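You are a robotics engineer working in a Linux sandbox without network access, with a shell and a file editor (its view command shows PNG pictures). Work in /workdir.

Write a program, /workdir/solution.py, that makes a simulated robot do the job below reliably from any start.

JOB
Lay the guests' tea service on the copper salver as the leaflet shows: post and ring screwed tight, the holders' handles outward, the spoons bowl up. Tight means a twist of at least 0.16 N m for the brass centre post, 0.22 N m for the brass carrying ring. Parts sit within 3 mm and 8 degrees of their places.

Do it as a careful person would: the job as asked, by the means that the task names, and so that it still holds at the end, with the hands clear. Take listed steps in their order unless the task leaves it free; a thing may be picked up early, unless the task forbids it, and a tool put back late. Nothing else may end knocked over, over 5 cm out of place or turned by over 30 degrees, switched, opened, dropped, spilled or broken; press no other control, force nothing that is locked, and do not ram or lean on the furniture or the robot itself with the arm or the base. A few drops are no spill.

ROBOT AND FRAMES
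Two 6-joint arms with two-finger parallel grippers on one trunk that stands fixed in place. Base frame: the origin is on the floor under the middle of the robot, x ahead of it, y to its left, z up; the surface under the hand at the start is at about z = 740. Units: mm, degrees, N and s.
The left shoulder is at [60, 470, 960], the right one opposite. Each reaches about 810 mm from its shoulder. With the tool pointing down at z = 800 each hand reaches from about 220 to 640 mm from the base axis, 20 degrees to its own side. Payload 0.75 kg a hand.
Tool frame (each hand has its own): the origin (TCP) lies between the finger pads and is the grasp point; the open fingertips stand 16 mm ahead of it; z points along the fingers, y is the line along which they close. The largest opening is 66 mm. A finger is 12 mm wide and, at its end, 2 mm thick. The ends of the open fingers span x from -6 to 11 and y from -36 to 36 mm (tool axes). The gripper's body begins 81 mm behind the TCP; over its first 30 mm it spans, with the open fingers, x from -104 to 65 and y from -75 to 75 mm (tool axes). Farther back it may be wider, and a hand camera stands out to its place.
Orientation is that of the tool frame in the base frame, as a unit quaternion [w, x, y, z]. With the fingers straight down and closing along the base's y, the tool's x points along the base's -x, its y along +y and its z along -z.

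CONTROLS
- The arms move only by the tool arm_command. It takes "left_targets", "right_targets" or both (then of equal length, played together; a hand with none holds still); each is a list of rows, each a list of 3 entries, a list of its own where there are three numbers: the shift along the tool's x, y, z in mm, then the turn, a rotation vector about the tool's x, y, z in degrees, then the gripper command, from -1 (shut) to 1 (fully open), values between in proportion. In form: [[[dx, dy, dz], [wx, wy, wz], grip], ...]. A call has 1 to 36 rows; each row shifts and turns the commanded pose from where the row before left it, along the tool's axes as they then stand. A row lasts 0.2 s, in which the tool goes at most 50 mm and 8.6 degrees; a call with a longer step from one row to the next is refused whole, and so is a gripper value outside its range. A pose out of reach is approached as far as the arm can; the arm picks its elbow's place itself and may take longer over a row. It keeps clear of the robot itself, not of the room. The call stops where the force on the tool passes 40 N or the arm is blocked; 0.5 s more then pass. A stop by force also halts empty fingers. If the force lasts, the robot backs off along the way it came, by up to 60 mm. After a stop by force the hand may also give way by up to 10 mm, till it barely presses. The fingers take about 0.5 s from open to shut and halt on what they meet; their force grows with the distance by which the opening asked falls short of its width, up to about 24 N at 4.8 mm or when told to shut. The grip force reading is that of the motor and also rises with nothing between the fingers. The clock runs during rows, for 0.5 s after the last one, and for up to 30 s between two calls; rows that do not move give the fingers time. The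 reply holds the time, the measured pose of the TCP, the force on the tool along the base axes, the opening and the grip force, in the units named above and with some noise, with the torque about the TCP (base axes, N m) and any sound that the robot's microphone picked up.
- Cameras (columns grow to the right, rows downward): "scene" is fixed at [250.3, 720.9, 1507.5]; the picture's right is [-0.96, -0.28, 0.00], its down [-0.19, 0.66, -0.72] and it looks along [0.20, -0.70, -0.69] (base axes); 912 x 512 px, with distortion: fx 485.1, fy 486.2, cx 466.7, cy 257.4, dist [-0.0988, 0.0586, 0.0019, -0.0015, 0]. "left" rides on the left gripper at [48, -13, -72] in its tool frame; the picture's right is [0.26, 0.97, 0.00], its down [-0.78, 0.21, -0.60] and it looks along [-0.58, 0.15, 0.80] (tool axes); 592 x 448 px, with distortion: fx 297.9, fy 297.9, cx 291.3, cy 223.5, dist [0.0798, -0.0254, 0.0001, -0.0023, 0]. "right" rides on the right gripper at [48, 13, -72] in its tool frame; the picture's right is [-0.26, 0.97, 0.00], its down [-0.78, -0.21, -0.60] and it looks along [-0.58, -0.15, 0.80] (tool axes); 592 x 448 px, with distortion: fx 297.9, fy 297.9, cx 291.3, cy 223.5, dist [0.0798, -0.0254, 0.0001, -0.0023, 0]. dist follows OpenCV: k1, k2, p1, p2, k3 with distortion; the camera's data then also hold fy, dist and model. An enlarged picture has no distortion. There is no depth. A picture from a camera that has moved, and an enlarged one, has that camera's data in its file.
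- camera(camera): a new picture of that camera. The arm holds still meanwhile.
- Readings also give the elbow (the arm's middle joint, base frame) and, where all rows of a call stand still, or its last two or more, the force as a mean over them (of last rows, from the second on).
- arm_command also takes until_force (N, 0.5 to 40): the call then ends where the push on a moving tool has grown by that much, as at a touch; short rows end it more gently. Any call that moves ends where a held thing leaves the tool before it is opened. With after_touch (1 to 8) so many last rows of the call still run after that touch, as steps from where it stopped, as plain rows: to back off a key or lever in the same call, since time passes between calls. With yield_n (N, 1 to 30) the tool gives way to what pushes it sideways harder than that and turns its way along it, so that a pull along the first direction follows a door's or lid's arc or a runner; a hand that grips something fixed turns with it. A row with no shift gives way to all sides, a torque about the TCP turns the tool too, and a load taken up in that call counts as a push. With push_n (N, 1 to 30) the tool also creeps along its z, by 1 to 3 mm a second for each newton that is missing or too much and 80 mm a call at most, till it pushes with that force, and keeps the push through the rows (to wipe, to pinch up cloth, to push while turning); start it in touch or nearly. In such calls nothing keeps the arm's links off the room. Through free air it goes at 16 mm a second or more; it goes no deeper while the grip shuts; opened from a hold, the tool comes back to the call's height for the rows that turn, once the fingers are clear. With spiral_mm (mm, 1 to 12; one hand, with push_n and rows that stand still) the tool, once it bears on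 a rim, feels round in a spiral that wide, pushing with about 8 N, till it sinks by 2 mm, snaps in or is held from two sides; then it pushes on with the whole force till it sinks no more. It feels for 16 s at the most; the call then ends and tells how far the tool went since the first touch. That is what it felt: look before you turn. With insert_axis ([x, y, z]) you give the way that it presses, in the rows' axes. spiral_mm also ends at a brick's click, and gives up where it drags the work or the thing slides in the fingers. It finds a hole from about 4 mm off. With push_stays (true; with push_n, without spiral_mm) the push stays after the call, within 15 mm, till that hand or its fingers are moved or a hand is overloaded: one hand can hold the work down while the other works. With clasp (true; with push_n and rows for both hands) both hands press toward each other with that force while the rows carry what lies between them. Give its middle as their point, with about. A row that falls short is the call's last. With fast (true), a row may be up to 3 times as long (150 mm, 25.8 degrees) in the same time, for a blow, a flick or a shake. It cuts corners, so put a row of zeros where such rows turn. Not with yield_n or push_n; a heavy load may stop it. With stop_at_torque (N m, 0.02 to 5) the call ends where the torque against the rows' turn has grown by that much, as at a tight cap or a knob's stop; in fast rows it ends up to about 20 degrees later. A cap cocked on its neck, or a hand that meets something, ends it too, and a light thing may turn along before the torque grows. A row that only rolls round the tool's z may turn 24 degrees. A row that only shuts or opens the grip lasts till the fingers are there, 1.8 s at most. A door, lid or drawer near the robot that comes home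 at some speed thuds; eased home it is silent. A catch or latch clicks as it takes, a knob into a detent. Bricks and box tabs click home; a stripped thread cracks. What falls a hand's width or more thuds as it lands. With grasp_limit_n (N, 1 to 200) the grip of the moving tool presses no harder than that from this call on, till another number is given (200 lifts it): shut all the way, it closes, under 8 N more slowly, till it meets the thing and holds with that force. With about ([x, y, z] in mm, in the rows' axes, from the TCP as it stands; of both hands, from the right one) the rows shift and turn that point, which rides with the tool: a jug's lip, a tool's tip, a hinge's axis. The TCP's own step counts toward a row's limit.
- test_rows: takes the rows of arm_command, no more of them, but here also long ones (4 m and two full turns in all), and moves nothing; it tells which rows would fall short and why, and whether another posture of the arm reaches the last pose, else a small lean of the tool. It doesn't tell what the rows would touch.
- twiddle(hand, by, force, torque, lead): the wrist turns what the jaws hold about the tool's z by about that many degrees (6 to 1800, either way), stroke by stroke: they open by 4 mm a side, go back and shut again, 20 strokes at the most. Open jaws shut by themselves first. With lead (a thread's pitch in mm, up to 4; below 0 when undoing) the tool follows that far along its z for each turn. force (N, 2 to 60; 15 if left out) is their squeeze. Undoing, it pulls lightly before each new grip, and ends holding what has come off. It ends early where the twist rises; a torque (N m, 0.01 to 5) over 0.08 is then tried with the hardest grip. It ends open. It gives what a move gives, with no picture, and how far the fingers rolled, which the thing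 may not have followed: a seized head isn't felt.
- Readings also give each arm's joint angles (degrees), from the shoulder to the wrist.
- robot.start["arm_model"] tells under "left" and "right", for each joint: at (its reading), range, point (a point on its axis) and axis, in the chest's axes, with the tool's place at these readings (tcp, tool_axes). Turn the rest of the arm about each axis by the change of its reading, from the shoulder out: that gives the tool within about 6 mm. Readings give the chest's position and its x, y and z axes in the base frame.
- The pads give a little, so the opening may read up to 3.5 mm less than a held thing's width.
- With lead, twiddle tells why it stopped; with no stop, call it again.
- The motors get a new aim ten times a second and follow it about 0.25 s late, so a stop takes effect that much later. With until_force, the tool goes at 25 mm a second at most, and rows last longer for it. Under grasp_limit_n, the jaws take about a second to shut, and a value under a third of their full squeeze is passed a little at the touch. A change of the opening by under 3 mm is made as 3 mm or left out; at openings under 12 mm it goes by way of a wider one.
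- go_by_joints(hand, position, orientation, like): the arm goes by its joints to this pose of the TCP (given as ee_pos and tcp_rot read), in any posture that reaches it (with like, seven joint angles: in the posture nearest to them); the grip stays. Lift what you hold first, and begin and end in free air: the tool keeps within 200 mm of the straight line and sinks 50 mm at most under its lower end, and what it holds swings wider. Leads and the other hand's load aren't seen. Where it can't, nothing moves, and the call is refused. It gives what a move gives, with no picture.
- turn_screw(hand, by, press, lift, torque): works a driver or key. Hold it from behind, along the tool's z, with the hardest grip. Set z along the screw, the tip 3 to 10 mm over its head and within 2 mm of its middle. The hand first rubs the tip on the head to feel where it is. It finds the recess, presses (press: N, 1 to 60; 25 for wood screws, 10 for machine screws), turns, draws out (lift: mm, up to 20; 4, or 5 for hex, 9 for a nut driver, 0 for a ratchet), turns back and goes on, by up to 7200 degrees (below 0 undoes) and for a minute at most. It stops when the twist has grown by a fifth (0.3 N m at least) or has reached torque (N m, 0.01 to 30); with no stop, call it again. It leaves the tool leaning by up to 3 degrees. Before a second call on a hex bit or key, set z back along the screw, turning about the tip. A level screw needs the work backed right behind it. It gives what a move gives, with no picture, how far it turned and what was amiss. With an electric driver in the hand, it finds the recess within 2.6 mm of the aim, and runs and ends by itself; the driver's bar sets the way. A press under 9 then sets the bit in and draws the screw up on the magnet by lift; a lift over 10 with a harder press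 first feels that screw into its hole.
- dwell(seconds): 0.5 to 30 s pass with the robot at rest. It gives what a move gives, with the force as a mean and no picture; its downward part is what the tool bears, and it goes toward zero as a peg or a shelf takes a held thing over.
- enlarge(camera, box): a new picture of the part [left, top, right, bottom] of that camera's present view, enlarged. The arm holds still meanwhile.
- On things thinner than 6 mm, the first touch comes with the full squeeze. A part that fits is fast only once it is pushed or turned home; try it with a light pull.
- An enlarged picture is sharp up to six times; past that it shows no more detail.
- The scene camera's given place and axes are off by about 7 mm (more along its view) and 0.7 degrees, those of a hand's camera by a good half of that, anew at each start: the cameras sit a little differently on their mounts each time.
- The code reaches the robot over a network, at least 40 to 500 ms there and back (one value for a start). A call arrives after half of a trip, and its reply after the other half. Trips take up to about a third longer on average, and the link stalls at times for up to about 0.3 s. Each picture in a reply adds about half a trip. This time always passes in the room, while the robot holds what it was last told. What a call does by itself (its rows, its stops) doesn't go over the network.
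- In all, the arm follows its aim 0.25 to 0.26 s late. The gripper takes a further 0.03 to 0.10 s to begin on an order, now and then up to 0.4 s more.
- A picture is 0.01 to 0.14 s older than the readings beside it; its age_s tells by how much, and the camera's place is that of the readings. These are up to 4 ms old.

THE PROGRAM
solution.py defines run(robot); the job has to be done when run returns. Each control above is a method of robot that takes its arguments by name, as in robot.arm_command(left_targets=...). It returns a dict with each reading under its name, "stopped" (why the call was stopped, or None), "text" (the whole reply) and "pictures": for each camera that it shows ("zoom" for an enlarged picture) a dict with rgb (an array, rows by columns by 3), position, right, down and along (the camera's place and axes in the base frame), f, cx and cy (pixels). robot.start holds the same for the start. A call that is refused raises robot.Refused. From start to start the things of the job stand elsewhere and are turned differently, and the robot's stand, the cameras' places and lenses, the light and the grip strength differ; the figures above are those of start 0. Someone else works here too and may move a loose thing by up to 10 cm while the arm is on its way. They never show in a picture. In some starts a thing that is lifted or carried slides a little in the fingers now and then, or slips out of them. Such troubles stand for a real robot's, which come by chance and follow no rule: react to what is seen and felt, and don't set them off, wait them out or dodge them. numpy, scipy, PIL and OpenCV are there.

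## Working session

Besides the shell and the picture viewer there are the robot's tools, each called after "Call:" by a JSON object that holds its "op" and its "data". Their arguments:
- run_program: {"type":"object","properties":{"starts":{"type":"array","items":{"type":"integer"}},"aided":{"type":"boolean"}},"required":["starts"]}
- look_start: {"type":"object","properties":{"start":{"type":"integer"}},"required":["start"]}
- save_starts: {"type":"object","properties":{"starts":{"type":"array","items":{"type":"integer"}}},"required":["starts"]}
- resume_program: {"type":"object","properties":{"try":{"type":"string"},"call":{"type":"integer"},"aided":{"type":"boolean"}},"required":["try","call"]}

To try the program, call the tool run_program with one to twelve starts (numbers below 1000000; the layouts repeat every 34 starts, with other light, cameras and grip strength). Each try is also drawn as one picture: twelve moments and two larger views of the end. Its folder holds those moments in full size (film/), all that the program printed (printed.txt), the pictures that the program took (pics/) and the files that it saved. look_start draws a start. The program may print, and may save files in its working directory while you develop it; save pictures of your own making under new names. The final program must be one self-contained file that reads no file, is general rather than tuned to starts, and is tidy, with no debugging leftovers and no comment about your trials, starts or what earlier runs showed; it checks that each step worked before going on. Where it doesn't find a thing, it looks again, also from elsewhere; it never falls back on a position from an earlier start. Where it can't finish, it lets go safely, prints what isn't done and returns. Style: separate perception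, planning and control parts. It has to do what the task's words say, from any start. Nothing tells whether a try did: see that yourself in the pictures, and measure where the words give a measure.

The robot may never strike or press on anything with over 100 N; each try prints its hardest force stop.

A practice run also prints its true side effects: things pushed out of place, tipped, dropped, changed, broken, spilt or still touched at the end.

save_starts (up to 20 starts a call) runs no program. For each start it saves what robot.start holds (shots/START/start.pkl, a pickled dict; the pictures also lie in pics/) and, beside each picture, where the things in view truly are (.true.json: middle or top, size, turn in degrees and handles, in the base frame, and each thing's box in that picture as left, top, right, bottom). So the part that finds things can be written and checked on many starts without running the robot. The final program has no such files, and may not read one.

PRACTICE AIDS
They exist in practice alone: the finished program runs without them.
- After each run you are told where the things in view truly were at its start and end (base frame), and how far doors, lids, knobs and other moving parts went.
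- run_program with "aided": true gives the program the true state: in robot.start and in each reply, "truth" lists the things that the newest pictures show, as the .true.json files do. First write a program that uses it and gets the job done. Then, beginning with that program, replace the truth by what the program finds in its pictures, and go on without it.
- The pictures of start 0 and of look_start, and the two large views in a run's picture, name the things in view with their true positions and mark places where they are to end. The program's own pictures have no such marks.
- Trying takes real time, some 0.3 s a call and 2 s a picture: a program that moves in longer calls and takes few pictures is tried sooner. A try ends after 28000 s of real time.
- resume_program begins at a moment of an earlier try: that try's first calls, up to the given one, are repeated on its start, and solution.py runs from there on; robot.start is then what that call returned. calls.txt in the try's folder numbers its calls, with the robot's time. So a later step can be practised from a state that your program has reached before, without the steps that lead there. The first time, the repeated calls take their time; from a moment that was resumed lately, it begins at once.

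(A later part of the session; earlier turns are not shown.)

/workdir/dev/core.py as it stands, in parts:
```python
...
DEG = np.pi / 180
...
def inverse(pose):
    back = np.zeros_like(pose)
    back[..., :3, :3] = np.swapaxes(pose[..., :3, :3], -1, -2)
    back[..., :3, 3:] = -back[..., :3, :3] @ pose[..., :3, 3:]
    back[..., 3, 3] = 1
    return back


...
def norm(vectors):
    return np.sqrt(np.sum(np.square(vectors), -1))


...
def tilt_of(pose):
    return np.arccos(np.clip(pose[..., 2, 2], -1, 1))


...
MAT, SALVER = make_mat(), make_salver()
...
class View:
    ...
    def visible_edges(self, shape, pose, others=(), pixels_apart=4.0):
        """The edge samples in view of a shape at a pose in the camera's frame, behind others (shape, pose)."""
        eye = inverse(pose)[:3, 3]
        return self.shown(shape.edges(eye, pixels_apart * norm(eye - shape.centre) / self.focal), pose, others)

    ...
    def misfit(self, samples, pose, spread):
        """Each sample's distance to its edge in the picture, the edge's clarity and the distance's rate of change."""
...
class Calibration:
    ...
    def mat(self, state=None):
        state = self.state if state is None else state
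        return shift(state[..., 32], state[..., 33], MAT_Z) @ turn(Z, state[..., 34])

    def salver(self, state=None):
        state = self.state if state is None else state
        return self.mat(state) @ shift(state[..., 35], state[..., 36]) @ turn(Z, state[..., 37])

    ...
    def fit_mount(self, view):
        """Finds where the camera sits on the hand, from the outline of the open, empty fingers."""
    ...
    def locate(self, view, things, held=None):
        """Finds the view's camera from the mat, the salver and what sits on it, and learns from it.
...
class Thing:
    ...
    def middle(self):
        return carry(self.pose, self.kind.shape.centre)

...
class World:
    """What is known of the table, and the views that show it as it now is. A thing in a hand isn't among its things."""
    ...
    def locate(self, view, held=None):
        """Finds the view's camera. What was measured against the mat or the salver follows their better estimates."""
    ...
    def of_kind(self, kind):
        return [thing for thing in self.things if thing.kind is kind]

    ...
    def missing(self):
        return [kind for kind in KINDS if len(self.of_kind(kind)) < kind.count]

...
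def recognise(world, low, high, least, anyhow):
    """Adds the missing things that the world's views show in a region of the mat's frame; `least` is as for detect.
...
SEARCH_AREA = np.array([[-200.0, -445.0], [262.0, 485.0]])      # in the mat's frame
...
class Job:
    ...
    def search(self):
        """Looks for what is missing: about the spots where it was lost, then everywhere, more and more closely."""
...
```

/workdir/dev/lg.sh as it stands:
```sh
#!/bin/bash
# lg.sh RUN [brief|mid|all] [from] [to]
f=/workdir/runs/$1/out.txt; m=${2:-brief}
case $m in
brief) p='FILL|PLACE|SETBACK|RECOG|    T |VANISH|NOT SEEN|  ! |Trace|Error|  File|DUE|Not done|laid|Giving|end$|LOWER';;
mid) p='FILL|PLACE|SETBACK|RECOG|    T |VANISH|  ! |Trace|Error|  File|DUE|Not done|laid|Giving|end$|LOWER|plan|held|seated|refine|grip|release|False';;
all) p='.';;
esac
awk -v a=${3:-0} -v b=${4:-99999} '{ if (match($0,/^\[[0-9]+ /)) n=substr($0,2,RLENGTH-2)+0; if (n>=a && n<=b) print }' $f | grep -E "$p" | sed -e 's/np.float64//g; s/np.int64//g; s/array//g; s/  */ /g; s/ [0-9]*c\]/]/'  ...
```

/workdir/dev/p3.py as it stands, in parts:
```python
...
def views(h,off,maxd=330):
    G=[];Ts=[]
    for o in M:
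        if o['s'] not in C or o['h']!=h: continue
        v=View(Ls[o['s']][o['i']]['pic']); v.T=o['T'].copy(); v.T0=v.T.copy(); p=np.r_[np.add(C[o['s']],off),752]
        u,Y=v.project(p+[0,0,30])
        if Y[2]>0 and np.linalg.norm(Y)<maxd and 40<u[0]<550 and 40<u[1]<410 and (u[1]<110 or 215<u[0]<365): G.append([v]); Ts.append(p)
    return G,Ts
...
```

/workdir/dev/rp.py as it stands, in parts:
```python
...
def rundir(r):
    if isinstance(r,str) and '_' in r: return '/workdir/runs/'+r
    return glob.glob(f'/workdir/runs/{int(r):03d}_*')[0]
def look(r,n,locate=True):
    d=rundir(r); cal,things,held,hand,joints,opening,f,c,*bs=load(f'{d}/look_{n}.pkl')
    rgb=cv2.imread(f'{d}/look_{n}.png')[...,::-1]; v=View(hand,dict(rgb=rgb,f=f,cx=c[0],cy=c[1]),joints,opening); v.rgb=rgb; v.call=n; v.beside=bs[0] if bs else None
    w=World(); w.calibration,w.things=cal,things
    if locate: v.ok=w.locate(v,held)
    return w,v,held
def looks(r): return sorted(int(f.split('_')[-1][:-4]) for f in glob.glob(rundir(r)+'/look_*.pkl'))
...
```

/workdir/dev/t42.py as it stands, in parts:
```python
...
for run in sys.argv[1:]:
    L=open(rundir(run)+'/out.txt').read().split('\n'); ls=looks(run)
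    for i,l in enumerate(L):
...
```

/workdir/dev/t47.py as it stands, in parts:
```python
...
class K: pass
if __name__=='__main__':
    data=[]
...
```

```bash
cd /workdir && sed -n 150,326p src/b_models.py; sed -n 256,270p src/d_planning.py
```

```text
        points = np.vstack(points)
        return np.vstack([self.corners, sparse(points[~self.contains(points, -0.5)], spacing)])


def box(xs, ys, zs):
    return np.column_stack(grid(xs, ys, zs))


# The finger on the +y side, with y counted from half the opening. Sections: z, least and most x, least and most y.
FINGER_SECTIONS = np.array([(16, -1.6, 8.5, 0.3, 2.3), (-20, -14.2, 16, 3.9, 17.3), (-37, -21, 20, 5.4, 24),
                            (-45, -28, 28, 6, 26), (-55, -29, 29, 7, 26), (-60, -21, 21, 7, 26), (-75, -20, 20, 7, 26)])
FINGER = Blocks([np.vstack([box(row[1:3], row[3:], row[:1]) for row in FINGER_SECTIONS[a:b]])
                 for a, b in ((0, 3), (2, 6), (5, 7))])
FINGER_OUTLINE = [(16, 17.33, -20), (8.46, 2.28, 16), (8.46, 0.57, 16), (-1.54, 0.57, 16), (-20.9, 5.82, -40)]
GRIPPER_BODY = {hand: Blocks([
    box((-18, 18), (-75, 75), (-98, -74)), box((-30, 30), (-75, 75), (-101, -95)), box((-38, 15), (-22, 22), (-135, -88)),
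    box((18, 45), (-9 * side, -18 * side), (-89, -81)),
    np.array([(x, y * side, z) for x, z in ((54, -69), (65, -81), (52, -93), (41, -80)) for y in (-4, -24)]),
    np.array([(x, y, z) for x, z in ((-101, -95), (-111, -117), (-76, -139), (-38, -139), (-38, -116)) for y in (-23, 23)]),
    np.vstack([box((-42, 42), (-20, 20), (-225, -133)), box((-20, 20), (-42, 42), (-225, -133))])])
    for hand, side in SIDE.items()}
FINGER_SKIN, BODY_SKIN = FINGER.skin(5.5), {hand: body.skin(12) for hand, body in GRIPPER_BODY.items()}
FOREARM_SKIN = Piece([(28, -200), (28, 0)]).skin(25)


def on_finger(points, opening):
    """Points of the tool frame, in the frame of the finger on their side."""
    folded = points.copy()
    folded[..., 1] = np.abs(folded[..., 1]) - opening / 2
    return folded


def fingers_hide(points, eye, opening, margin):
    return np.any([FINGER.hides(points * flip - [0, opening / 2, 0], eye * flip - [0, opening / 2, 0], margin)
                   for flip in np.array([[1, 1, 1], [1, -1, 1]])], 0)


def pinch(points, opening):
    """How wide the fingers stand when they have closed on points of the tool's frame, and where their middle is."""
    low, high, face = (np.interp(-points[:, 2], -FINGER_SECTIONS[:, 0], FINGER_SECTIONS[:, i]) for i in (1, 2, 3))
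    caught = (points[:, 2] < FINGERTIP) & (points[:, 0] > low) & (points[:, 0] < high) & (np.abs(points[:, 1]) < opening / 2 + face)
    one, other = (np.max(side * points[caught, 1] - face[caught], initial=-opening) for side in (1, -1))
    return one + other, (one - other) / 2


def fingers_shape(opening):
    outlines = [np.add(FINGER_OUTLINE, [0, opening / 2, 0]) * [1, side, 1] for side in (1, -1)]
    return Shape(lines=[line(a, b, (-UP, -UP)) for outline in outlines for a, b in zip(outline, outline[1:])])


class Site:
    """A place to pinch a thing: the point between the pads, the width, and the ways that the fingers may close.

    `headings` are the directions of the closing line about the thing's axis. `depth` tells how far the fingertips pass
    the point, and `aside` where it lies along the tool's x. `hold` is the cost of an insecure grip, and `swivel` that of
    each radian the tool leans. The grip may come out wider by `slack`, as on a curved wall, and the open fingers have
    `spare` more room than the width.
    """

    def __init__(self, point, width, headings=(0.0,), depth=11.0, hold=0.0, swivel=0.5, aside=3.0, slack=0.0, spare=16.0):
        self.point, self.width, self.headings, self.depth = np.array(point, float), width, headings, depth
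        self.hold, self.swivel, self.aside, self.slack = hold, swivel, aside, slack
        self.opening = min(width + spare, FULL_OPENING)


class Kind:
    """A kind of part. `rests` are its leans when it lies loose, and `period` the turn that maps it onto itself."""

    def __init__(self, name, count, pieces, sites, rests, period=0.0, lines=(), bulk=None, mass=0.08):
        self.name, self.count, self.sites, self.rests, self.period, self.mass = name, count, sites, rests, period, mass
        self.shape = Shape(pieces, lines)
        self.skin, self.fine_skin = (np.vstack([piece.skin(step) for piece in bulk or pieces]) for step in (4.5, 1.8))
        hull = ConvexHull(self.skin)
        self.hull, self.faces = self.skin[hull.vertices], hull.equations[::4]
        self.height = self.skin[:, 2].max()
        self.templates = {}


def make_mat():
    (x0, y0), (x1, y1) = MAT_EXTENT
    corners, lines = np.array([(x0, y0, 0), (x1, y0, 0), (x1, y1, 0), (x0, y1, 0), (x0, y0, 0)]), []
    for a, b in zip(corners, corners[1:]):
        out, down = unit(np.cross(b - a, UP)), (TABLE_Z - MAT_Z) * UP
        lines += [line(a, b, (UP, out), False), line(a + down, b + down, (-UP, out), False)]
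    return Shape([Piece([(0, 0), (11, 0), (11, 32), (4.6, 32), (4.6, 2)], place) for place in STANDS], lines)


def make_salver():
    pieces = [Piece([(0, 0), (119, 0), (126, 14), (122.8, 14), (118, 4), (0, 4)]),
              Piece([(17, 4), (16, 4), (14, 12), (3.9, 12), (3.9, 21), (3, 22), (0, 22)])]
    pieces += [Piece([(25, 0), (24, 0), (24, 7), (21.8, 7), (21, 0)], seat) for seat in SEATS]
    return Shape(pieces + [Piece([(8.4, 0), (7.4, 0), (7.4, 40), (6.1, 40), (5.2, 20)], tube) for tube in TUBES])


def make_holder():
    body = [(0, 0), (20, 0), (20, 9.2), (28, 9.2), (28, 42)]
    bends = [(28, 16.8), (43.8, 18.4), (48.3, 22.7), (48.3, 35.8), (43.8, 40.2), (28, 39.1)]
    handle = [rod(a, b, 2.4) for a, b in zip(bends, bends[1:])]
    walls = [Site([26.7 * np.cos(a), 26.7 * np.sin(a), 37], 2.6, [a, a + np.pi], 6, 1.5, 1.0, slack=3.0, spare=13)
             for a in np.outer([1, -1], [90, 120, 135, 145, 150, 155, 160]).ravel() * DEG]
    return Kind("holder", 4, [Piece(body + [(26.4, 42), (25.5, 40.7), (25.5, 13), (0, 13)])] + handle,
                [Site((0, 0, 31), 56, circle(24)), Site((0, 0, 36), 56, circle(24), 6, 0.4)] + walls, (0, 90, 180), 2 * np.pi,
                bulk=[Piece(body + [(25.4, 42)])] + handle)


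def make_glass():
    body = [(0, 0), (17.6, 0), (22.4, 6), (24.5, 17), (20.8, 45.5), (21.2, 55.5), (24.7, 71.6), (28.6, 86)]
    band = Piece([(27.1, 81.6), (27.5, 81.5), (28.6, 86), (28.2, 86.1), (27.1, 81.6), (27.5, 81.5)], crease=np.pi)
    return Kind("glass", 4, [Piece(body, solid=False, clarity=0.35, crease=np.pi), band],
                [Site((0, 0, 82), 57, depth=12, swivel=1.5), Site((0, 0, 50), 41.5, depth=9, hold=0.7, swivel=0.2)],
                (0, 86, 180), bulk=[Piece(body + [(27, 86)])])


def make_lid():
    profile = [(0, 0), (24, 0), (24, 5.8), (29, 5.8), (29, 7.3), (22.3, 14.2), (13, 18.7), (3.5, 21), (6.5, 25), (6.5, 33),
               (2.5, 37), (0, 37)]
    sites = [Site((0, 0, 29), 13, depth=6), Site((0, 0, 6.6), 58, depth=4, hold=1.5)]
    return Kind("lid", 4, [Piece(profile, crease=33 * DEG)], sites, (0, 131))


def make_post():
    profile = [(0, 0), (13.3, 0), (13.1, 11.6), (7.7, 11.6), (5.7, 19), (5.7, 66), (13.8, 66), (13.8, 80), (3.8, 80),
               (3.8, 123), (3, 124), (0, 124)]
    return Kind("post", 1, [Piece(profile)], [Site((0, 0, 73), 27.6, aside=0)], (0, 90), mass=0.24)


def make_ring():
    angle = np.arange(14) * np.pi / 6
    hoop = Piece(np.column_stack([16.8 + 3.3 * np.cos(angle), 3.3 * np.sin(angle)]), shift(z=33) @ turn(X, np.pi / 2),
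                 crease=np.pi)
    sites = [Site((0, 0, 49.8), 6.6, FLAT, 8, aside=1, spare=24)] + [
        Site((0, 0, 33), 40.2, (0, np.pi), depth, hold, aside=aside)
        for depth, hold, aside in ((12, 0.3, 3.5), (20, 0.7, 3.5), (3, 1.3, 3.5), (3, 1.3, 6))]
    return Kind("ring", 1, [Piece([(4, 2), (5.2, 0), (10.55, 0), (8.7, 12), (5, 16), (0, 16)]), hoop], sites, (0, 99), np.pi)


def make_dish():
    outside, tube = [(0, 0), (26, 0), (34, 7), (38, 22)], [(9, 1.2), (9, 34), (4.2, 34), (4.2, 1)]
    return Kind("dish", 1, [Piece(outside + [(36.7, 22), (33, 7.8), (25.7, 1.2)] + tube, crease=38 * DEG)],
                [Site((0, 0, 27), 18, depth=8)], (0, 158))


def make_spoon():
    angle = np.linspace(0, np.pi / 2, 6)
    back = np.column_stack([9.3 * np.sin(angle), -4.6 * np.cos(angle)])
    bowl = Piece(np.vstack([back, back[::-1] * [0.93, 0.85]]),
                 shift(0, 2.6, 89.6) @ turn(X, -np.pi / 2) @ np.diag([1, 1.645, 1, 1]), crease=50 * DEG)
    stem = [(4.07, 0), (3.8, 45), (2.0, 73.6)]
    lines = [line((sx * r0, sy * 1.1, z0), (sx * r1, sy * 1.1, z1), ((sx, 0, 0), (0, sy, 0)), False)
             for (r0, z0), (r1, z1) in zip(stem, stem[1:]) for sx in (1, -1) for sy in (1, -1)]
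    lines += [line((-3.6, sy * 1.1, 0), (3.6, sy * 1.1, 0), (-UP, (0, sy, 0)), False) for sy in (1, -1)]
    angle = np.linspace(-np.pi / 2, np.pi / 2, 11)
    bulk = [Piece(np.column_stack([9.3 * np.cos(angle), 89.6 + 15.3 * np.sin(angle)]), np.diag([1, 0.25, 1, 1])),
            Piece(stem, np.diag([1, 0.3, 1, 1]))]
    sites = [Site((0, 0, 90), 4.8, FLAT, 10, spare=27), Site((0, 0, 92), 4.8, FLAT, 5, 1.0, spare=27),
             *(Site((0, 0, 55), 7.2, (0, np.pi), 0.8, 6.0, aside=aside, spare=20) for aside in (-0.8, 7.7))]
    return Kind("spoon", 4, [bowl], sites, (0, 90), np.pi, lines, bulk, 0.02)


FLAT = (np.pi / 2, -np.pi / 2)      # the headings that pinch a thing in the x-z plane by its faces
STANDS = shift(144.6, -135.0 - 42.0 * np.arange(4))
SEATS = turn(Z, circle(4)) @ shift(80, 0, SALVER_FLOOR)
TUBES = turn(Z, circle(4) + np.pi / 4) @ shift(94, 0, SALVER_FLOOR) @ turn(Z, np.pi / 2)
MAT, SALVER = make_mat(), make_salver()
MAT_SKIN, SALVER_SKIN = (np.vstack([piece.skin(4.5) for piece in shape.pieces]) for shape in (MAT, SALVER))
SALVER_SKIN = SALVER_SKIN[SALVER_SKIN[:, 2] > SALVER_FLOOR + 1]
SPOON_SPIN = 0.0        # the leaflet turns the hollow of each bowl along a radius of the salver
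POST, DISH, RING, HOLDER = make_post(), make_dish(), make_ring(), make_holder()
GLASS, LID, SPOON = make_glass(), make_lid(), make_spoon()
# The leaflet: where the things of each kind go in the salver's frame, in the order of its steps.
LAYOUT = {POST: shift(z=[12]), DISH: shift(z=[92]), RING: shift(z=[126]), HOLDER: SEATS, GLASS: SEATS @ shift(z=13),
          LID: SEATS @ shift(z=93.2), SPOON: TUBES}
KINDS = tuple(LAYOUT)
TIGHT = {POST: 0.16, RING: 0.22}        # N m
THREAD_DEPTH = 5.0                      # from where a thread takes hold to where it is home
GLASS_BAND = carry(turn(Z, circle(40)), [28.0, 0, 83.8])
HANDLE_EDGES = np.array([(x, y, 40, 1, 0, 0, 1) for x in np.arange(30, 48) for y in (-2.4, 2.4)])
              for name, pose in enumerate(poses)]
    shoulders = [SHOULDER["right"]] if kind is SPOON else SHOULDER.values()
    return sorted(places, key=lambda place: -min(norm(place.pose[:2, 3] - shoulder[:2]) for shoulder in shoulders))


def on_salver(world, thing):
    return norm(thing.middle[:2] - world.calibration.salver()[:2, 3]) < SALVER_RADIUS


def origin_of(world, thing):
    """The place that a thing is to be taken from. An upright spoon turns a little to suit the fingers."""
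    kind = thing.kind
    if thing.socketed:
        spins = np.arange(-75, 91, 15) * DEG
        return Place(thing.pose, DEPTHS[kind], spins, 1.5 * spins ** 2)
```

```bash
cd /workdir && W=190 dev/lg.sh 034_start48 all 495 560 | grep -v "settle\|locate.*True" | head -60; echo ......;  W=190 dev/lg.sh 034_start48 mid 855 900 | head -40
```

```text
[496 800s] grip 0 gap 3.0 33.3
[497 801s] slide 70.0 err [-1.69 0.98 -3.36] [ 0.01 -0.41 -0.23] F [1.6, 0.1, -2.4]
[498 801s] held holder change [-0.4 0.3 0. -3.5 3.7 6.5] foot [-13.7 -25.7 43. ] dfoot [5.3 1. 2.7] [621. 266.2 760.7] t3.4 y83 sup 0.81 pre 1.34 [291.] gap 3.0
[498 801s] release (0, '[538.3 95.5 756. ] t0.0 y2', ([-0.19, -0.4 , -0.9 ]))
[502 810s] held holder change [-0.2 -0. 0.3 0.3 -0.1 0.3] foot [-13.8 -26. 43.2] dfoot [-0.1 -0.3 0.1] [538. 96.2 775.5] t0.4 y2 sup 0.73 pre 1.25 [289.] gap 3.0
[502 810s] release (0, '[538.2 95.4 756. ] t0.0 y2', ([-0.19, -0.4 , -0.9 ]))
[508 818s] dip err [-1.4 -0.57 -3.44] F [-0.7, 0.1, 1.9]
[509 818s] slide 22.0 err [-0.46 -1.26 3.32] [-0.08 -0.05 0.31] F [-6.9, 3.1, 5.4]
[509 818s] LOWER short 0.8
[511 820s] grip 15.6 gap 16.0 0.1
[512 822s] slide 70.0 err [ 0.24 1.18 -0.1 ] [-0.02 0.08 -0.22] F [-5.1, 2.6, -1.9]
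[513 823s] grip 40 gap 40.1 0.1
[514 823s] seated holder [538.2 95.1 755.4] t0.2 y-146 moved [ 0.8 1.2 -1.5] sup 0.55 pre 0.97 [328.]
[514 823s] PLACE holder None off [ 0.5 -0.1 -0.6] tilt 0.2 yaw -148
[514 823s] SETBACK the holder doesn't sit in its place
Setback: the holder doesn't sit in its place.
[514 823s] checkpoint 514
[514 823s] FILL holder 0
[514 823s] plan ('holder', '[538.2 95.1 755.4] t0.2 y-146', 'left', (10.2), ([445.44, 297.18, 752. ]))
[514 823s] grip ((1415), 'w', (2.6), ([565.3 , 94.01, 798.75]), ([-0.12, -0.56, -0.82]))
[518 844s] refine holder [538.1 94.5 754.8] t0.4 y-146 moved [-0.1 -0.6 -0.6] sup 0.67 pre 1.14 [345.]
[518 844s] grip ((1415), 'w', (2.6), ([565.21, 93.72, 798.15]), ([-0.11, -0.57, -0.82]))
[519 846s] slide 70.0 err [-0.89 -0.07 0.05] [-0.11 -0.04 -0.01] F [-6.9, 2.6, -0.3]
[520 847s] slide 70.0 err [-0.49 -0.62 2.84] [ 0.02 0.11 -0.01] F [-8.3, 3.2, 0.6]
[521 847s] refine holder [538.5 94.9 755.4] t0.1 y164 moved [0.4 0.3 0.6] sup 0.66 pre 1.1 [337.]
[524 853s] slide 22.0 err [3.64 1.78 1.5 ] [ 0.5 0.48 -0.26] F [0.6, 0.8, 1.3]
[533 864s] grip 0 gap 1.7 32.6
[535 866s] grip 15.6 gap 15.8 0.2
[535 866s] SETBACK the fingers didn't close on the holder
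Setback: the fingers didn't close on the holder.
[536 867s] slide 70.0 err [ 0.08 0.14 -0.28] [-0.02 0.19 -0.12] F [-0.1, 0.0, -1.8]
[537 868s] grip 40 gap 39.7 0.1
[537 868s] checkpoint 537
[537 868s] FILL holder 0
[537 868s] plan ('holder', '[540.3 94.4 755.5] t0.4 y-146', 'left', (10.2), ([445.42, 297.22, 752. ]))
[537 868s] grip ((1423), 'w', (2.6), ([567.71, 93.57, 802.74]), ([-0.01, -0.43, -0.9 ]))
[541 893s] refine holder [539.1 94.7 755.4] t0.2 y5 moved [-1.2 0.3 -0.2] sup 0.69 pre 1.18 [385.]
[541 893s] grip ((1440), 'w', (2.6), ([515.86, 107.83, 801.94]), ([-0.32, -0.56, -0.77]))
[545 899s] refine holder [539. 94.9 755.4] t0.3 y5 moved [-0.2 0.3 -0. ] sup 0.71 pre 1.21 [378.]
[545 899s] grip ((1440), 'w', (2.6), ([516.06, 108.33, 802.03]), ([-0.33, -0.55, -0.77]))
[546 901s] slide 70.0 err [ 0.07 -0.55 1.09] [ 0.06 -0.31 -0.1 ] F [4.2, -1.2, -1.5]
[547 902s] slide 70.0 err [-1.62 -0.88 -0.59] [ 0.4 0. -0.02] F [-1.8, 1.5, 0.0]
[548 902s] refine holder [539. 94.6 755.7] t0.1 y5 moved [ 0. -0.4 0.4] sup 0.8 pre 1.32 [371.]
[552 908s] slide 22.0 err [-0.13 -0.54 2.98] [0.11 0.01 0.02] F [-8.0, 3.4, -0.1]
[555 912s] grip 0 gap 3.0 32.9
[556 913s] slide 70.0 err [-0.36 -0.13 -1.86] [ 0.19 -0.13 -0.15] F [4.1, -2.0, -1.6]
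[557 913s] held holder change [ 0.1 -0.4 -0.7 3.2 1.8 7.2] foot [28.5 28. 37.9] dfoot [-2.2 1.2 -0.1] [539.4 92.5 774.1] t2.5 y-3 sup 0.58 pre 0.99 [307.] gap 3.0
[557 913s] release (None, '[445.4 297.2 752. ] t0.0 y150', ([ 0.58, 0.33, -0.75]))
......
[855 1422s] refine lid [ 537.7 -243.9 751.2] t0.1 y0 moved [ 0.2 -0.1 -0.2] sup 0.92 pre 1.39 [141.]
[857 1426s] grip 0 gap 11.6 32.7
[859 1428s] held lid change [ 0.1 -0.3 0.1 0. 0.1 -1.6] foot [-8.7 -0.2 37. ] dfoot [ 0.1 -0.1 0.1] [ 538.6 -244.6 761.9] t0.7 y-148 sup 0.87 pre 1.26 [115.] gap 11.6
[859 1428s] release (2, '[378.3 88.9 849.2] t0.0 y-58', ([ 0.36, 0.22, -0.91]))
[863 1437s] held lid change [-0.2 0.1 0.3 -0.1 -0.2 0.6] foot [-9. -0.1 37.2] dfoot [-0.3 0.1 0.3] [379.7 87.8 866.7] t0.2 y-59 sup 0.79 pre 1.16 [115.] gap 11.6
[863 1437s] release (2, '[378.7 89.2 849.2] t0.0 y-58', ([ 0.36, 0.22, -0.91]))
[866 1444s] LOWER short -3.2
[868 1446s] grip 29.0 gap 28.7 0.1
[870 1448s] grip 40 gap 39.5 0.0
[871 1448s] seated lid [379.1 88.1 844.6] t0.5 y-58 moved [ 0.2 0.3 -1.7] sup 0.83 pre 1.18 [95.]
[871 1448s] PLACE lid None off [-0.7 0.2 -4.6] tilt 0.5 yaw 120
[871 1448s] SETBACK the lid doesn't sit in its place
[871 1448s] FILL lid 2
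[871 1448s] plan ('lid', '[379.1 88.1 844.6] t0.5 y-58', 'left', (0.1), None)
[872 1458s] grip ((12), 'w', (13), ([379.14, 85.43, 883.61]), ([ 0. , -0.01, -1. ]))
[875 1464s] refine lid [378.9 88.7 847.3] t0.2 y-58 moved [-0.1 0.6 2.7] sup 0.85 pre 1.28 [175.]
[875 1464s] grip ((12), 'w', (13), ([379.11, 85.62, 886.31]), ([-0., 0., -1.]))
[878 1467s] refine lid [379. 88.9 847.6] t0.2 y-59 moved [0.1 0.2 0.3] sup 0.83 pre 1.27 [187.]
[882 1474s] grip 0 gap 11.6 33.4
[884 1475s] held lid change [-0. 0.2 -0.2 -0.5 -0.6 0.4] foot [ 2.7 0.5 37.8] dfoot [-0.4 0.5 -0.2] [379.2 88.8 863.6] t0.4 y1 sup 0.85 pre 1.28 [146.] gap 11.6
[884 1475s] release (2, '[379. 88.7 849.2] t0.0 y-178', ([ 0.01, -0.01, -1. ]))
[888 1485s] held lid change [-0.3 0.1 0.7 0.3 0.4 0.2] foot [ 2.7 0.4 38.5] dfoot [ 0. -0.1 0.7] [378.9 87.4 867.1] t0.6 y-178 sup 0.82 pre 1.24 [148.] gap 11.6
[888 1485s] release (2, '[378.9 88.7 849.2] t0.0 y-178', ([ 0., -0., -1.]))
[891 1489s] LOWER short -2.2
[893 1491s] grip 29.0 gap 28.5 0.1
[895 1493s] grip 40 gap 39.5 0.1
[896 1493s] seated lid [379. 89.3 846.2] t0.5 y-178 moved [-0.2 0.1 -0.8] sup 0.8 pre 1.25 [175.]
[896 1493s] PLACE lid 2 off [-0.5 -0.4 -3. ] tilt 0.5 yaw -0
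[896 1493s] FILL lid 1
[896 1493s] plan ('lid', '[ 556.3 -329.2 744.9] t1.8 y0', 'right', (4.2), ([366.94, -85.34, 752. ]))
[897 1501s] grip ((12), 'w', (13), ([ 554.69, -328.43, 783.94]), ([-0.03, 0.02, -1. ]))
[900 1509s] refine lid [ 555.2 -330.6 739.3] t0.2 y-0 moved [-1.2 -1.4 -5.5] sup 0.88 pre 1.38 [171.]
[900 1509s] grip ((12), 'w', (13), ([ 552.51, -328.96, 778.32]), ([ 0., -0., -1.]))
```

```bash
cd /workdir && W=190 dev/lg.sh 034_start49 mid 545 590 | head -30; echo ......;  W=190 dev/lg.sh 034_start49 mid 890 935 | head -30; echo ......;  W=190 dev/lg.sh 034_start49 mid 970 1100 | grep -v "plan watch"| head -70
```

```text
[546 997s] refine holder [415.5 354.1 752.1] t3.2 y119 moved [ 0.1 -0.6 0.1] sup 0.75 pre 1.3 [457.]
[549 1004s] grip 0 gap 53.8 32.9
[551 1005s] held holder change [ 0.4 -0.2 0. -0.7 -1.1 -0.1] foot [-7.4 0.3 44.5] dfoot [-0.5 0.3 -0.1] [414.1 355.5 762.7] t1.6 y120 sup 0.75 pre 1.2 [539.] gap 53.8
[551 1005s] release (3, '[516.8 103.6 756. ] t0.0 y-85', ([ 0.17, 0.22, -0.96]))
[555 1021s] held holder change [-0.5 0.1 1. -0.3 1. -0.3] foot [-7.1 0.7 45.5] dfoot [0.3 0.4 1.1] [517.2 104.2 775. ] t1.1 y-85 sup 0.8 pre 1.24 [527.] gap 53.5
[555 1021s] release (3, '[516.4 103.6 756. ] t0.0 y-85', ([ 0.16, 0.21, -0.97]))
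[558 1027s] LOWER short -0.2
[560 1029s] grip 66.0 gap 66.0 0.0
[562 1032s] grip 66.0 gap 66.0 0.0
[563 1032s] seated holder [515.9 104.6 755.4] t0.3 y-93 moved [ 0.6 1. -0.5] sup 0.68 pre 1.15 [374.]
[563 1032s] PLACE holder None off [-0.6 -0.1 -0.6] tilt 0.3 yaw -8
[563 1032s] SETBACK the holder doesn't sit in its place
[563 1032s] FILL holder 3
[563 1032s] plan ('holder', '[515.9 104.6 755.4] t0.3 y-93', 'left', (1.9), None)
[563 1032s] grip ((1008), 'w', (56.), ([514.28, 102.98, 801.55]), ([ 0.37, 0.33, -0.87]))
[567 1044s] refine holder [516.5 105.1 755.6] t0.1 y-86 moved [0.7 0.6 0.2] sup 0.8 pre 1.27 [397.]
[567 1044s] grip ((1008), 'w', (56.), ([514.88, 103.3 , 801.72]), ([ 0.33, 0.38, -0.87]))
[570 1048s] refine holder [516.5 104.9 755.8] t0.1 y-86 moved [-0. -0.2 0.2] sup 0.8 pre 1.28 [455.]
[581 1067s] grip 0 gap 53.5 32.5
[583 1069s] held holder change [ 0.2 -0.1 -0.9 -0.3 0. 0.2] foot [22.8 -0.2 42. ] dfoot [ 0.2 0.2 -0.9] [515.9 105.3 772.1] t0.8 y-87 sup 0.77 pre 1.12 [468.] gap 53.5
[583 1069s] release (3, '[516.3 103.9 756. ] t0.0 y-85', ([ 0.33, 0.38, -0.86]))
[585 1071s] held holder change [ 0. -0. -0. -0.1 0. -0.1] foot [22.8 -0.2 42. ] dfoot [ 0. -0. -0.] [516. 105.1 772.3] t0.3 y-86 sup 0.78 pre 1.14 [468.] gap 53.5
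[585 1071s] release (3, '[516.3 103.8 756. ] t0.0 y-85', ([ 0.33, 0.38, -0.86]))
[588 1076s] LOWER short -0.5
[590 1078s] grip 66.0 gap 66.0 0.0
......
[892 1647s] grip 0 gap 11.5 33.2
[894 1648s] held lid change [ 0.4 -0.1 -0.2 -0.1 -0.1 -0.4] foot [ 0.3 -0.2 38.7] dfoot [ 0.4 -0. -0.2] [422.4 4.7 762.1] t0.3 y-105 sup 0.86 pre 1.33 [162.] gap 11.5
[894 1648s] release (1, '[503.8 263.9 849.2] t0.0 y95', ([-0.09, -0.01, -1. ]))
[898 1662s] held lid change [ 0.1 -0. -0.2 0.1 -0.1 -0. ] foot [ 0.3 -0.3 38.5] dfoot [ 0. -0.1 -0.2] [503.6 263.2 867.6] t0.3 y95 sup 0.9 pre 1.3 [164.] gap 11.5
[898 1662s] release (1, '[503.8 263.6 849.2] t0.0 y95', ([-0.09, -0. , -1. ]))
[901 1668s] LOWER short -1.1
[903 1670s] grip 29.0 gap 28.5 0.1
[905 1673s] grip 40 gap 39.5 0.1
[906 1673s] seated lid [505.5 262.1 848.9] t0.4 y95 moved [-0.4 0.1 -0.1] sup 0.85 pre 1.27 [168.]
[906 1673s] PLACE lid None off [-1.2 -2.3 -0.3] tilt 0.4 yaw -0
[906 1673s] SETBACK the lid doesn't sit in its place
[906 1673s] FILL lid 1
[906 1673s] plan ('lid', '[505.5 262.1 848.9] t0.4 y95', 'left', (0.8), None)
[906 1673s] grip ((7), 'w', (13), ([505.79, 263.91, 888.22]), ([-0.07, -0.42, -0.9 ]))
[908 1680s] refine lid [505.9 264.3 849.3] t0.4 y93 moved [0.4 2.1 0.4] sup 0.83 pre 1.28 [192.]
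[908 1680s] grip ((7), 'w', (13), ([506.35, 266.01, 888.58]), ([-0.09, -0.42, -0.9 ]))
[911 1684s] refine lid [505.8 264.1 848.9] t0.9 y89 moved [-0.2 -0.2 -0.4] sup 0.78 pre 1.2 [217.]
[914 1690s] grip 0 gap 11.5 33.2
[916 1692s] held lid change [-1.1 -0. 1.1 0.2 -0.1 -0.3] foot [14.4 -0.2 37.7] dfoot [-1.2 -0.2 1.1] [504.9 262.9 864.5] t0.7 y-12 sup 0.81 pre 1.2 [192.] gap 11.5
[916 1692s] release (1, '[503.9 263.3 849.2] t0.0 y95', ([ 0.42, 0.04, -0.91]))
[920 1702s] held lid change [-0.1 -0.1 0.6 -0.1 0.1 0.4] foot [14.4 -0.1 38.3] dfoot [-0.1 0.1 0.6] [504.1 263.2 867.3] t0.1 y95 sup 0.86 pre 1.28 [192.] gap 11.5
[920 1702s] release (1, '[504. 263.2 849.2] t0.0 y95', ([ 0.42, 0.04, -0.91]))
[924 1708s] LOWER short -1.2
[926 1710s] grip 29.0 gap 28.5 0.1
[928 1713s] grip 40 gap 39.5 0.1
[929 1713s] seated lid [505.1 262.9 847.4] t0.7 y94 moved [ 0.4 -0.3 -0.8] sup 0.89 pre 1.34 [188.]
[929 1713s] PLACE lid 1 off [-0.5 -1.1 -1.8] tilt 0.7 yaw -0
[929 1713s] FILL lid 2
[929 1713s] plan ('lid', '[ 678.8 -144.4 751.4] t0.2 y0', 'right', (2.6), None)
[930 1719s] grip ((23), 'w', (13), ([ 673.98, -153.09, 783.65]), ([ 0.41, 0.71, -0.57]))
......
[970 1801s] seated spoon [685.2 -44.6 751.9] t4.8 y88 moved [ 0.6 -0.4 -0.1] sup 0.64 pre 1.05 [94.]
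[970 1801s] grip ((132), 'w', (4.8), ([666.75, -47.55, 846.52]), ([ 0.84, 0.19, -0.5 ]))
[973 1805s] seated spoon [686.4 -45.7 752. ] t8.0 y-86 moved [ 1.3 -1. 0.1] sup 0.6 pre 0.93 [77.]
[985 1827s] grip 0 gap 0.0 25.7
[987 1830s] grip 31.8 gap 32.0 0.1
[987 1830s] SETBACK the fingers didn't close on the spoon
[989 1834s] grip 40 gap 40.0 0.2
[989 1834s] FILL spoon 0
[989 1834s] plan ('spoon', '[684.3 39.5 752. ] t3.7 y90', 'left', (5.1), None)
[991 1843s] grip ((38), 'w', (4.8), ([676.28, 41.52, 847.85]), ([ 0.58, -0.55, -0.61]))
[994 1851s] seated spoon [686.4 38.4 751.6] t5.6 y87 moved [ 2. -1. -0.4] sup 0.7 pre 1.13 [113.]
[994 1851s] grip ((111), 'w', (4.8), ([672.18, 44.7 , 851.96]), ([ 0.58, -0.58, -0.58]))
[997 1856s] seated spoon [685.5 39.5 751.5] t3.3 y88 moved [-0.8 1.1 -0. ] sup 0.62 pre 1.01 [126.]
[1003 1870s] grip 0 gap 4.2 8.0
[1009 1882s] grip 0 gap 3.8 32.4
[1010 1882s] locate left False mat [539.3 173.94 0.18 -29.06 11.18 4.69] trim [ 0. 0. -0. 0. 0. 0.] tool [683. 44. 900.]
[1010 1882s] held spoon change [ 0.1 0.2 0. -1.7 0. -2.5] foot [77.7 -1.5 71.6] dfoot [ 0. -1. 0.1] [692.2 36. 795.4] t3.5 y136 sup 0.76 pre 1.14 [112.] gap 3.8
[1010 1882s] release (0, '[570.8 256.9 756. ] t0.0 y80', ([-0.16, -0.75, -0.64]))
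[1018 1904s] held spoon change [ 2.7 -0.2 -3.6 1.3 1. 0.4] foot [81.6 -2.7 66.6] dfoot [ 3.9 -1.2 -5. ] [571.5 262.9 809.6] t1.0 y79 sup 0.73 pre 1.09 [113. 50.] gap 3.8
[1018 1904s] release (0, '[570.6 255.6 756. ] t0.0 y80', ([-0.14, -0.77, -0.63]))
[1027 1920s] LOWER short -0.8
[1029 1920s] held spoon change [ 0.4 -0.1 0.1 -0.2 -0.5 0. ] foot [81.5 -2.6 67.3] dfoot [-0.1 0.1 0.8] [571.1 254.3 755. ] t0.1 y79 sup 0.74 pre 1.05 [112. 32.] gap 3.8
[1029 1920s] LOWER beside False [ 0.38 -1.26]
[1031 1925s] grip 31.8 gap 31.8 0.1
[1033 1928s] grip 40 gap 39.8 0.0
[1035 1928s] seated spoon [571.8 255.9 755.6] t2.2 y81 moved [0.7 1.6 0.6] sup 0.7 pre 1.07 [93. 51.]
[1035 1928s] PLACE spoon 0 off [ 0.8 1.1 -0.5] tilt 2.2 yaw -59
[1035 1928s] FILL spoon 1
[1035 1928s] plan ('spoon', '[680.5 -45.4 748.9] t4.8 y13', 'right', (8.3), ([449.44, 112.62, 756. ]))
[1039 1952s] grip ((1), 'w', (4.8), ([669.44, -46.67, 844.21]), ([ 0.84, 0.19, -0.5 ]))
[1042 1959s] seated spoon [684.9 -45.9 751.7] t0.3 y-89 moved [ 4.4 -0.6 2.8] sup 0.67 pre 1.05 [71.]
[1042 1959s] grip None
[1042 1959s] SETBACK there is no grip on the spoon
Setback: there is no grip on the spoon.
[1042 1959s] FILL spoon 1
[1042 1959s] plan ('spoon', '[684.9 -45.9 751.7] t0.3 y-89', 'right', (13.4), ([449.43, 112.64, 756. ]))
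[1042 1959s] grip ((96), 'w', (4.8), ([674.61, -48.55, 846.65]), ([ 0.83, 0.24, -0.5 ]))
[1046 1972s] seated spoon [684.4 -46.3 752.1] t3.0 y73 moved [-0.6 -0.3 0.4] sup 0.66 pre 1.04 [105.]
[1046 1972s] grip None
[1046 1972s] SETBACK there is no grip on the spoon
Setback: there is no grip on the spoon.
[1046 1972s] FILL spoon 1
[1046 1972s] plan ('spoon', '[684.4 -46.3 752.1] t3.0 y73', 'right', (15.5), ([449.51, 112.64, 756. ]))
[1046 1972s] grip ((133), 'w', (4.8), ([678.51, -47.56, 847.43]), ([ 0.82, 0.19, -0.54]))
[1050 1980s] seated spoon [685.4 -45.6 752. ] t2.2 y72 moved [ 1. 0.6 -0.1] sup 0.67 pre 1.05 [104.]
[1050 1980s] grip ((134), 'w', (4.8), ([677.91, -47.49, 845.69]), ([ 0.89, 0.19, -0.41]))
[1053 1986s] seated spoon [685.3 -45.8 752.1] t2.5 y73 moved [-0.1 -0.2 0.1] sup 0.65 pre 1.05 [119.]
[1059 2000s] grip 0 gap 4.2 8.2
[1061 2006s] SETBACK the spoon doesn't come up
[1064 2010s] grip 31.8 gap 31.5 0.0
[1066 2014s] grip 40 gap 40.5 0.0
[1067 2014s] seated spoon [684.6 -43.9 752. ] t6.9 y11 moved [ 0.2 3.8 -2.1] sup 0.67 pre 0.95 [65.]
[1067 2014s] PLACE spoon None off [ -65.4 -191. -4.3] tilt 6.9 yaw -39
[1067 2014s] FILL spoon 1
[1067 2014s] plan ('spoon', '[684.7 -3.1 751.9] t3.5 y88', 'right', (11.9), ([449.69, 112.67, 756. ]))
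[1067 2014s] grip ((133), 'w', (4.8), ([669.2 , -8.64, 846. ]), ([ 0.79, 0.41, -0.45]))
[1071 2023s] seated spoon [685.7 -3.6 751.9] t5.0 y89 moved [ 1.2 -0.5 0. ] sup 0.64 pre 1.03 [97.]
[1071 2023s] grip ((133), 'w', (4.8), ([667.87, -8.71, 845.64]), ([ 0.8 , 0.42, -0.43]))
[1074 2029s] seated spoon [685.6 -3.8 751.9] t5.1 y90 moved [-0. -0.2 0. ] sup 0.64 pre 1.05 [110.]
[1083 2049s] grip 0 gap 4.2 8.6
[1090 2065s] grip 0 gap 3.8 33.2
[1091 2065s] held spoon NOT SEEN sup 0.57 pre 0.59 [23.] gap 3.8
[1091 2065s] release (None, '[449.7 112.7 756. ] t0.0 y20', ([ 0.82, 0.3 , -0.5 ]))
[1097 2080s] held spoon change [ 3.6 0.2 3.7 -1.2 0.7 -0.8] foot [-71.7 4.6 61.5] dfoot [4.4 2.5 4.6] [457.5 111.6 813.2] t1.5 y19 sup 0.79 pre 1.04 [14. 51.] gap 3.8
[1097 2080s] release (None, '[449.7 112.7 756. ] t0.0 y20', ([ 0.8 , 0.32, -0.51]))
[1100 2084s] held spoon change [ 0.2 0. 0.6 1.2 -1.3 0.3] foot [-73. 3. 60.5] dfoot [-1.2 -1.6 -1. ] [445. 113.6 806.2] t1.8 y20 sup 0.87 pre 1.14 [14. 56.] gap 3.8
[1100 2084s] release (None, '[449.7 112.7 756. ] t0.0 y20', ([ 0.82, 0.3 , -0.49]))
```

```bash
cd /workdir
cd dev && cat > t63.py <<'E'
# sequential replay of the first scan: t63.py RUN... ; prints detections and a consistency measure
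from rp import *
import re
def replay(r,verbose=False):
    txt=open(rundir(r)+'/out.txt').read()
    rec=[(int(m[1]),float(m[2]),m[3]=='True') for m in re.finditer(r'\[(\d+) [^\]]*\] RECOGNISE .*\] ([\d.]+) (True|False)',txt)]
    first=int(re.search(r'\[(\d+) [^\]]*\] (FILL|plan pull \()',txt)[1])
    w=World(); mounted=set(); sups=[]; t0=time.time(); fails=0; jumps=[]
    for n in looks(r):
        if n>first: break
        _,v,_=look(r,n,False)
        if v.hand not in mounted:
            if w.calibration.fit_mount(v): mounted.add(v.hand)
            else: continue
        ok=w.locate(v); fails+=not ok; w.views.append(v); jumps.append(norm(w.calibration.state[35:37]))
        b=inverse(v.camera); s=[]
        for sh,p in ((SALVER,w.calibration.salver()),(MAT,w.calibration.mat())):
            e=v.visible_edges(sh,b@p,[(SALVER,b@w.calibration.salver())]*(sh is MAT),7)
            if len(e)>3:
                d,c,_=v.misfit(e,b@p,1); s.append((e[:,6]@(c*(abs(d)<1)),e[:,6].sum()))
        s=np.sum(s,0) if s else (0,0); sups.append(s[0]/(s[1]+4))
        if verbose: print(n,v.hand,ok,w.calibration.state[32:]/[1,1,DEG,1,1,DEG],round(sups[-1],2))
        if n==rec[0][0]: break
    t1=time.time()
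    recognise(w,*SEARCH_AREA,0.85,False)
    print(r,'views',len(sups),'fails',fails,'sup',np.mean(sups).round(3),'min',np.min(sups).round(2),'jump',max(jumps).round(1),'missing',[(k.name,k.count-len(w.of_kind(k))) for k in w.missing()],f't {t1-t0:.0f}+{time.time()-t1:.0f}',flush=True)
    if verbose:
        for t in w.things: print('  ',t.kind.name,t.middle.round(),round(tilt_of(t.pose)/DEG))
if __name__=='__main__':
    for r in sys.argv[1:]: replay(r,len(sys.argv)==2)
E
(python3 t63.py 034_start46 034_start47 034_start48 034_start49 034_start50 034_start51 > /tmp/base1.txt &  python3 t63.py 032_start40 032_start41 032_start42 032_start43 032_start44 032_start45 > /tmp/base2.txt; wait); cat /tmp/base1.txt /tmp/base2.txt
```

```text
034_start46 views 18 fails 0 sup 0.804 min 0.57 jump 4.0 missing [] t 5+19
034_start47 views 16 fails 0 sup 0.664 min 0.42 jump 3.6 missing [('post', 1), ('glass', 1)] t 6+17
034_start48 views 20 fails 0 sup 0.709 min 0.41 jump 1.3 missing [('ring', 1)] t 5+20
034_start49 views 20 fails 0 sup 0.76 min 0.59 jump 0.7 missing [('glass', 1)] t 5+29
034_start50 views 19 fails 1 sup 0.81 min 0.7 jump 0.5 missing [] t 5+21
034_start51 views 17 fails 0 sup 0.761 min 0.56 jump 0.8 missing [] t 5+11Traceback (most recent call last):
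  File "/workdir/dev/t63.py", line 30, in <module>
    for r in sys.argv[1:]: replay(r,len(sys.argv)==2)
                           ~~~~~~^^^^^^^^^^^^^^^^^^^^
  File "/workdir/dev/t63.py", line 23, in replay
    if n==rec[0][0]: break
          ~~~^^^
IndexError: list index out of range
```

```bash
cd /workdir/dev && sed -i 's|    rec=\[.*|    rec=[(int(m[1]),) for m in re.finditer(r"\\[(\\d+) [^\\]]*\\] RECOGNISE",txt)]|' t63.py && (python3 t63.py 032_start40 032_start41 032_start42 > /tmp/base2.txt & python3 t63.py 032_start43 032_start44 032_start45 > /tmp/base3.txt; wait); cat /tmp/base2.txt /tmp/base3.txt; cp -r ../src ../src_034; grep -n "loosened\|fit_view" ../src/*.py *.py | grep -v "^core"
```

```text
032_start40 views 18 fails 0 sup 0.662 min 0.5 jump 7.1 missing [] t 9+12
032_start41 views 17 fails 0 sup 0.826 min 0.64 jump 1.0 missing [] t 4+19
032_start42 views 19 fails 1 sup 0.741 min 0.34 jump 2.0 missing [] t 6+9
032_start43 views 18 fails 0 sup 0.77 min 0.59 jump 1.4 missing [] t 6+13
032_start44 views 20 fails 0 sup 0.7 min 0.51 jump 2.2 missing [] t 10+23
../src/c_perception.py:232:    def loosened(self, distance):
../src/c_perception.py:237:        self.covariance = self.loosened(distance)
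../src/c_perception.py:283:        state, information, matches = self.fit_view(view, poses_of, edges_at, 0)
../src/c_perception.py:287:                other = self.fit_view(view, poses_of, edges_at, pushed)
../src/c_perception.py:297:    def fit_view(self, view, poses_of, edges_at, pushed):
../src/c_perception.py:301:        covariance[:38, :38] = self.loosened(pushed)
t45.py:3:fv=Calibration.fit_view
t45.py:6:Calibration.fit_view=g
t56.py:2:orig=Calibration.fit_view
t56.py:7:Calibration.fit_view=fvTraceback (most recent call last):
  File "/workdir/dev/t63.py", line 30, in <module>
    for r in sys.argv[1:]: replay(r,len(sys.argv)==2)
                           ~~~~~~^^^^^^^^^^^^^^^^^^^^
  File "/workdir/dev/t63.py", line 7, in replay
    first=int(re.search(r'\[(\d+) [^\]]*\] (FILL|plan pull \()',txt)[1])
              ~~~~~~~~~~~~~~~~~~~~~~~~~~~~~~~~~~~~~~~~~~~~~~~~~~~~~~^^^
TypeError: 'NoneType' object is not subscriptable
```

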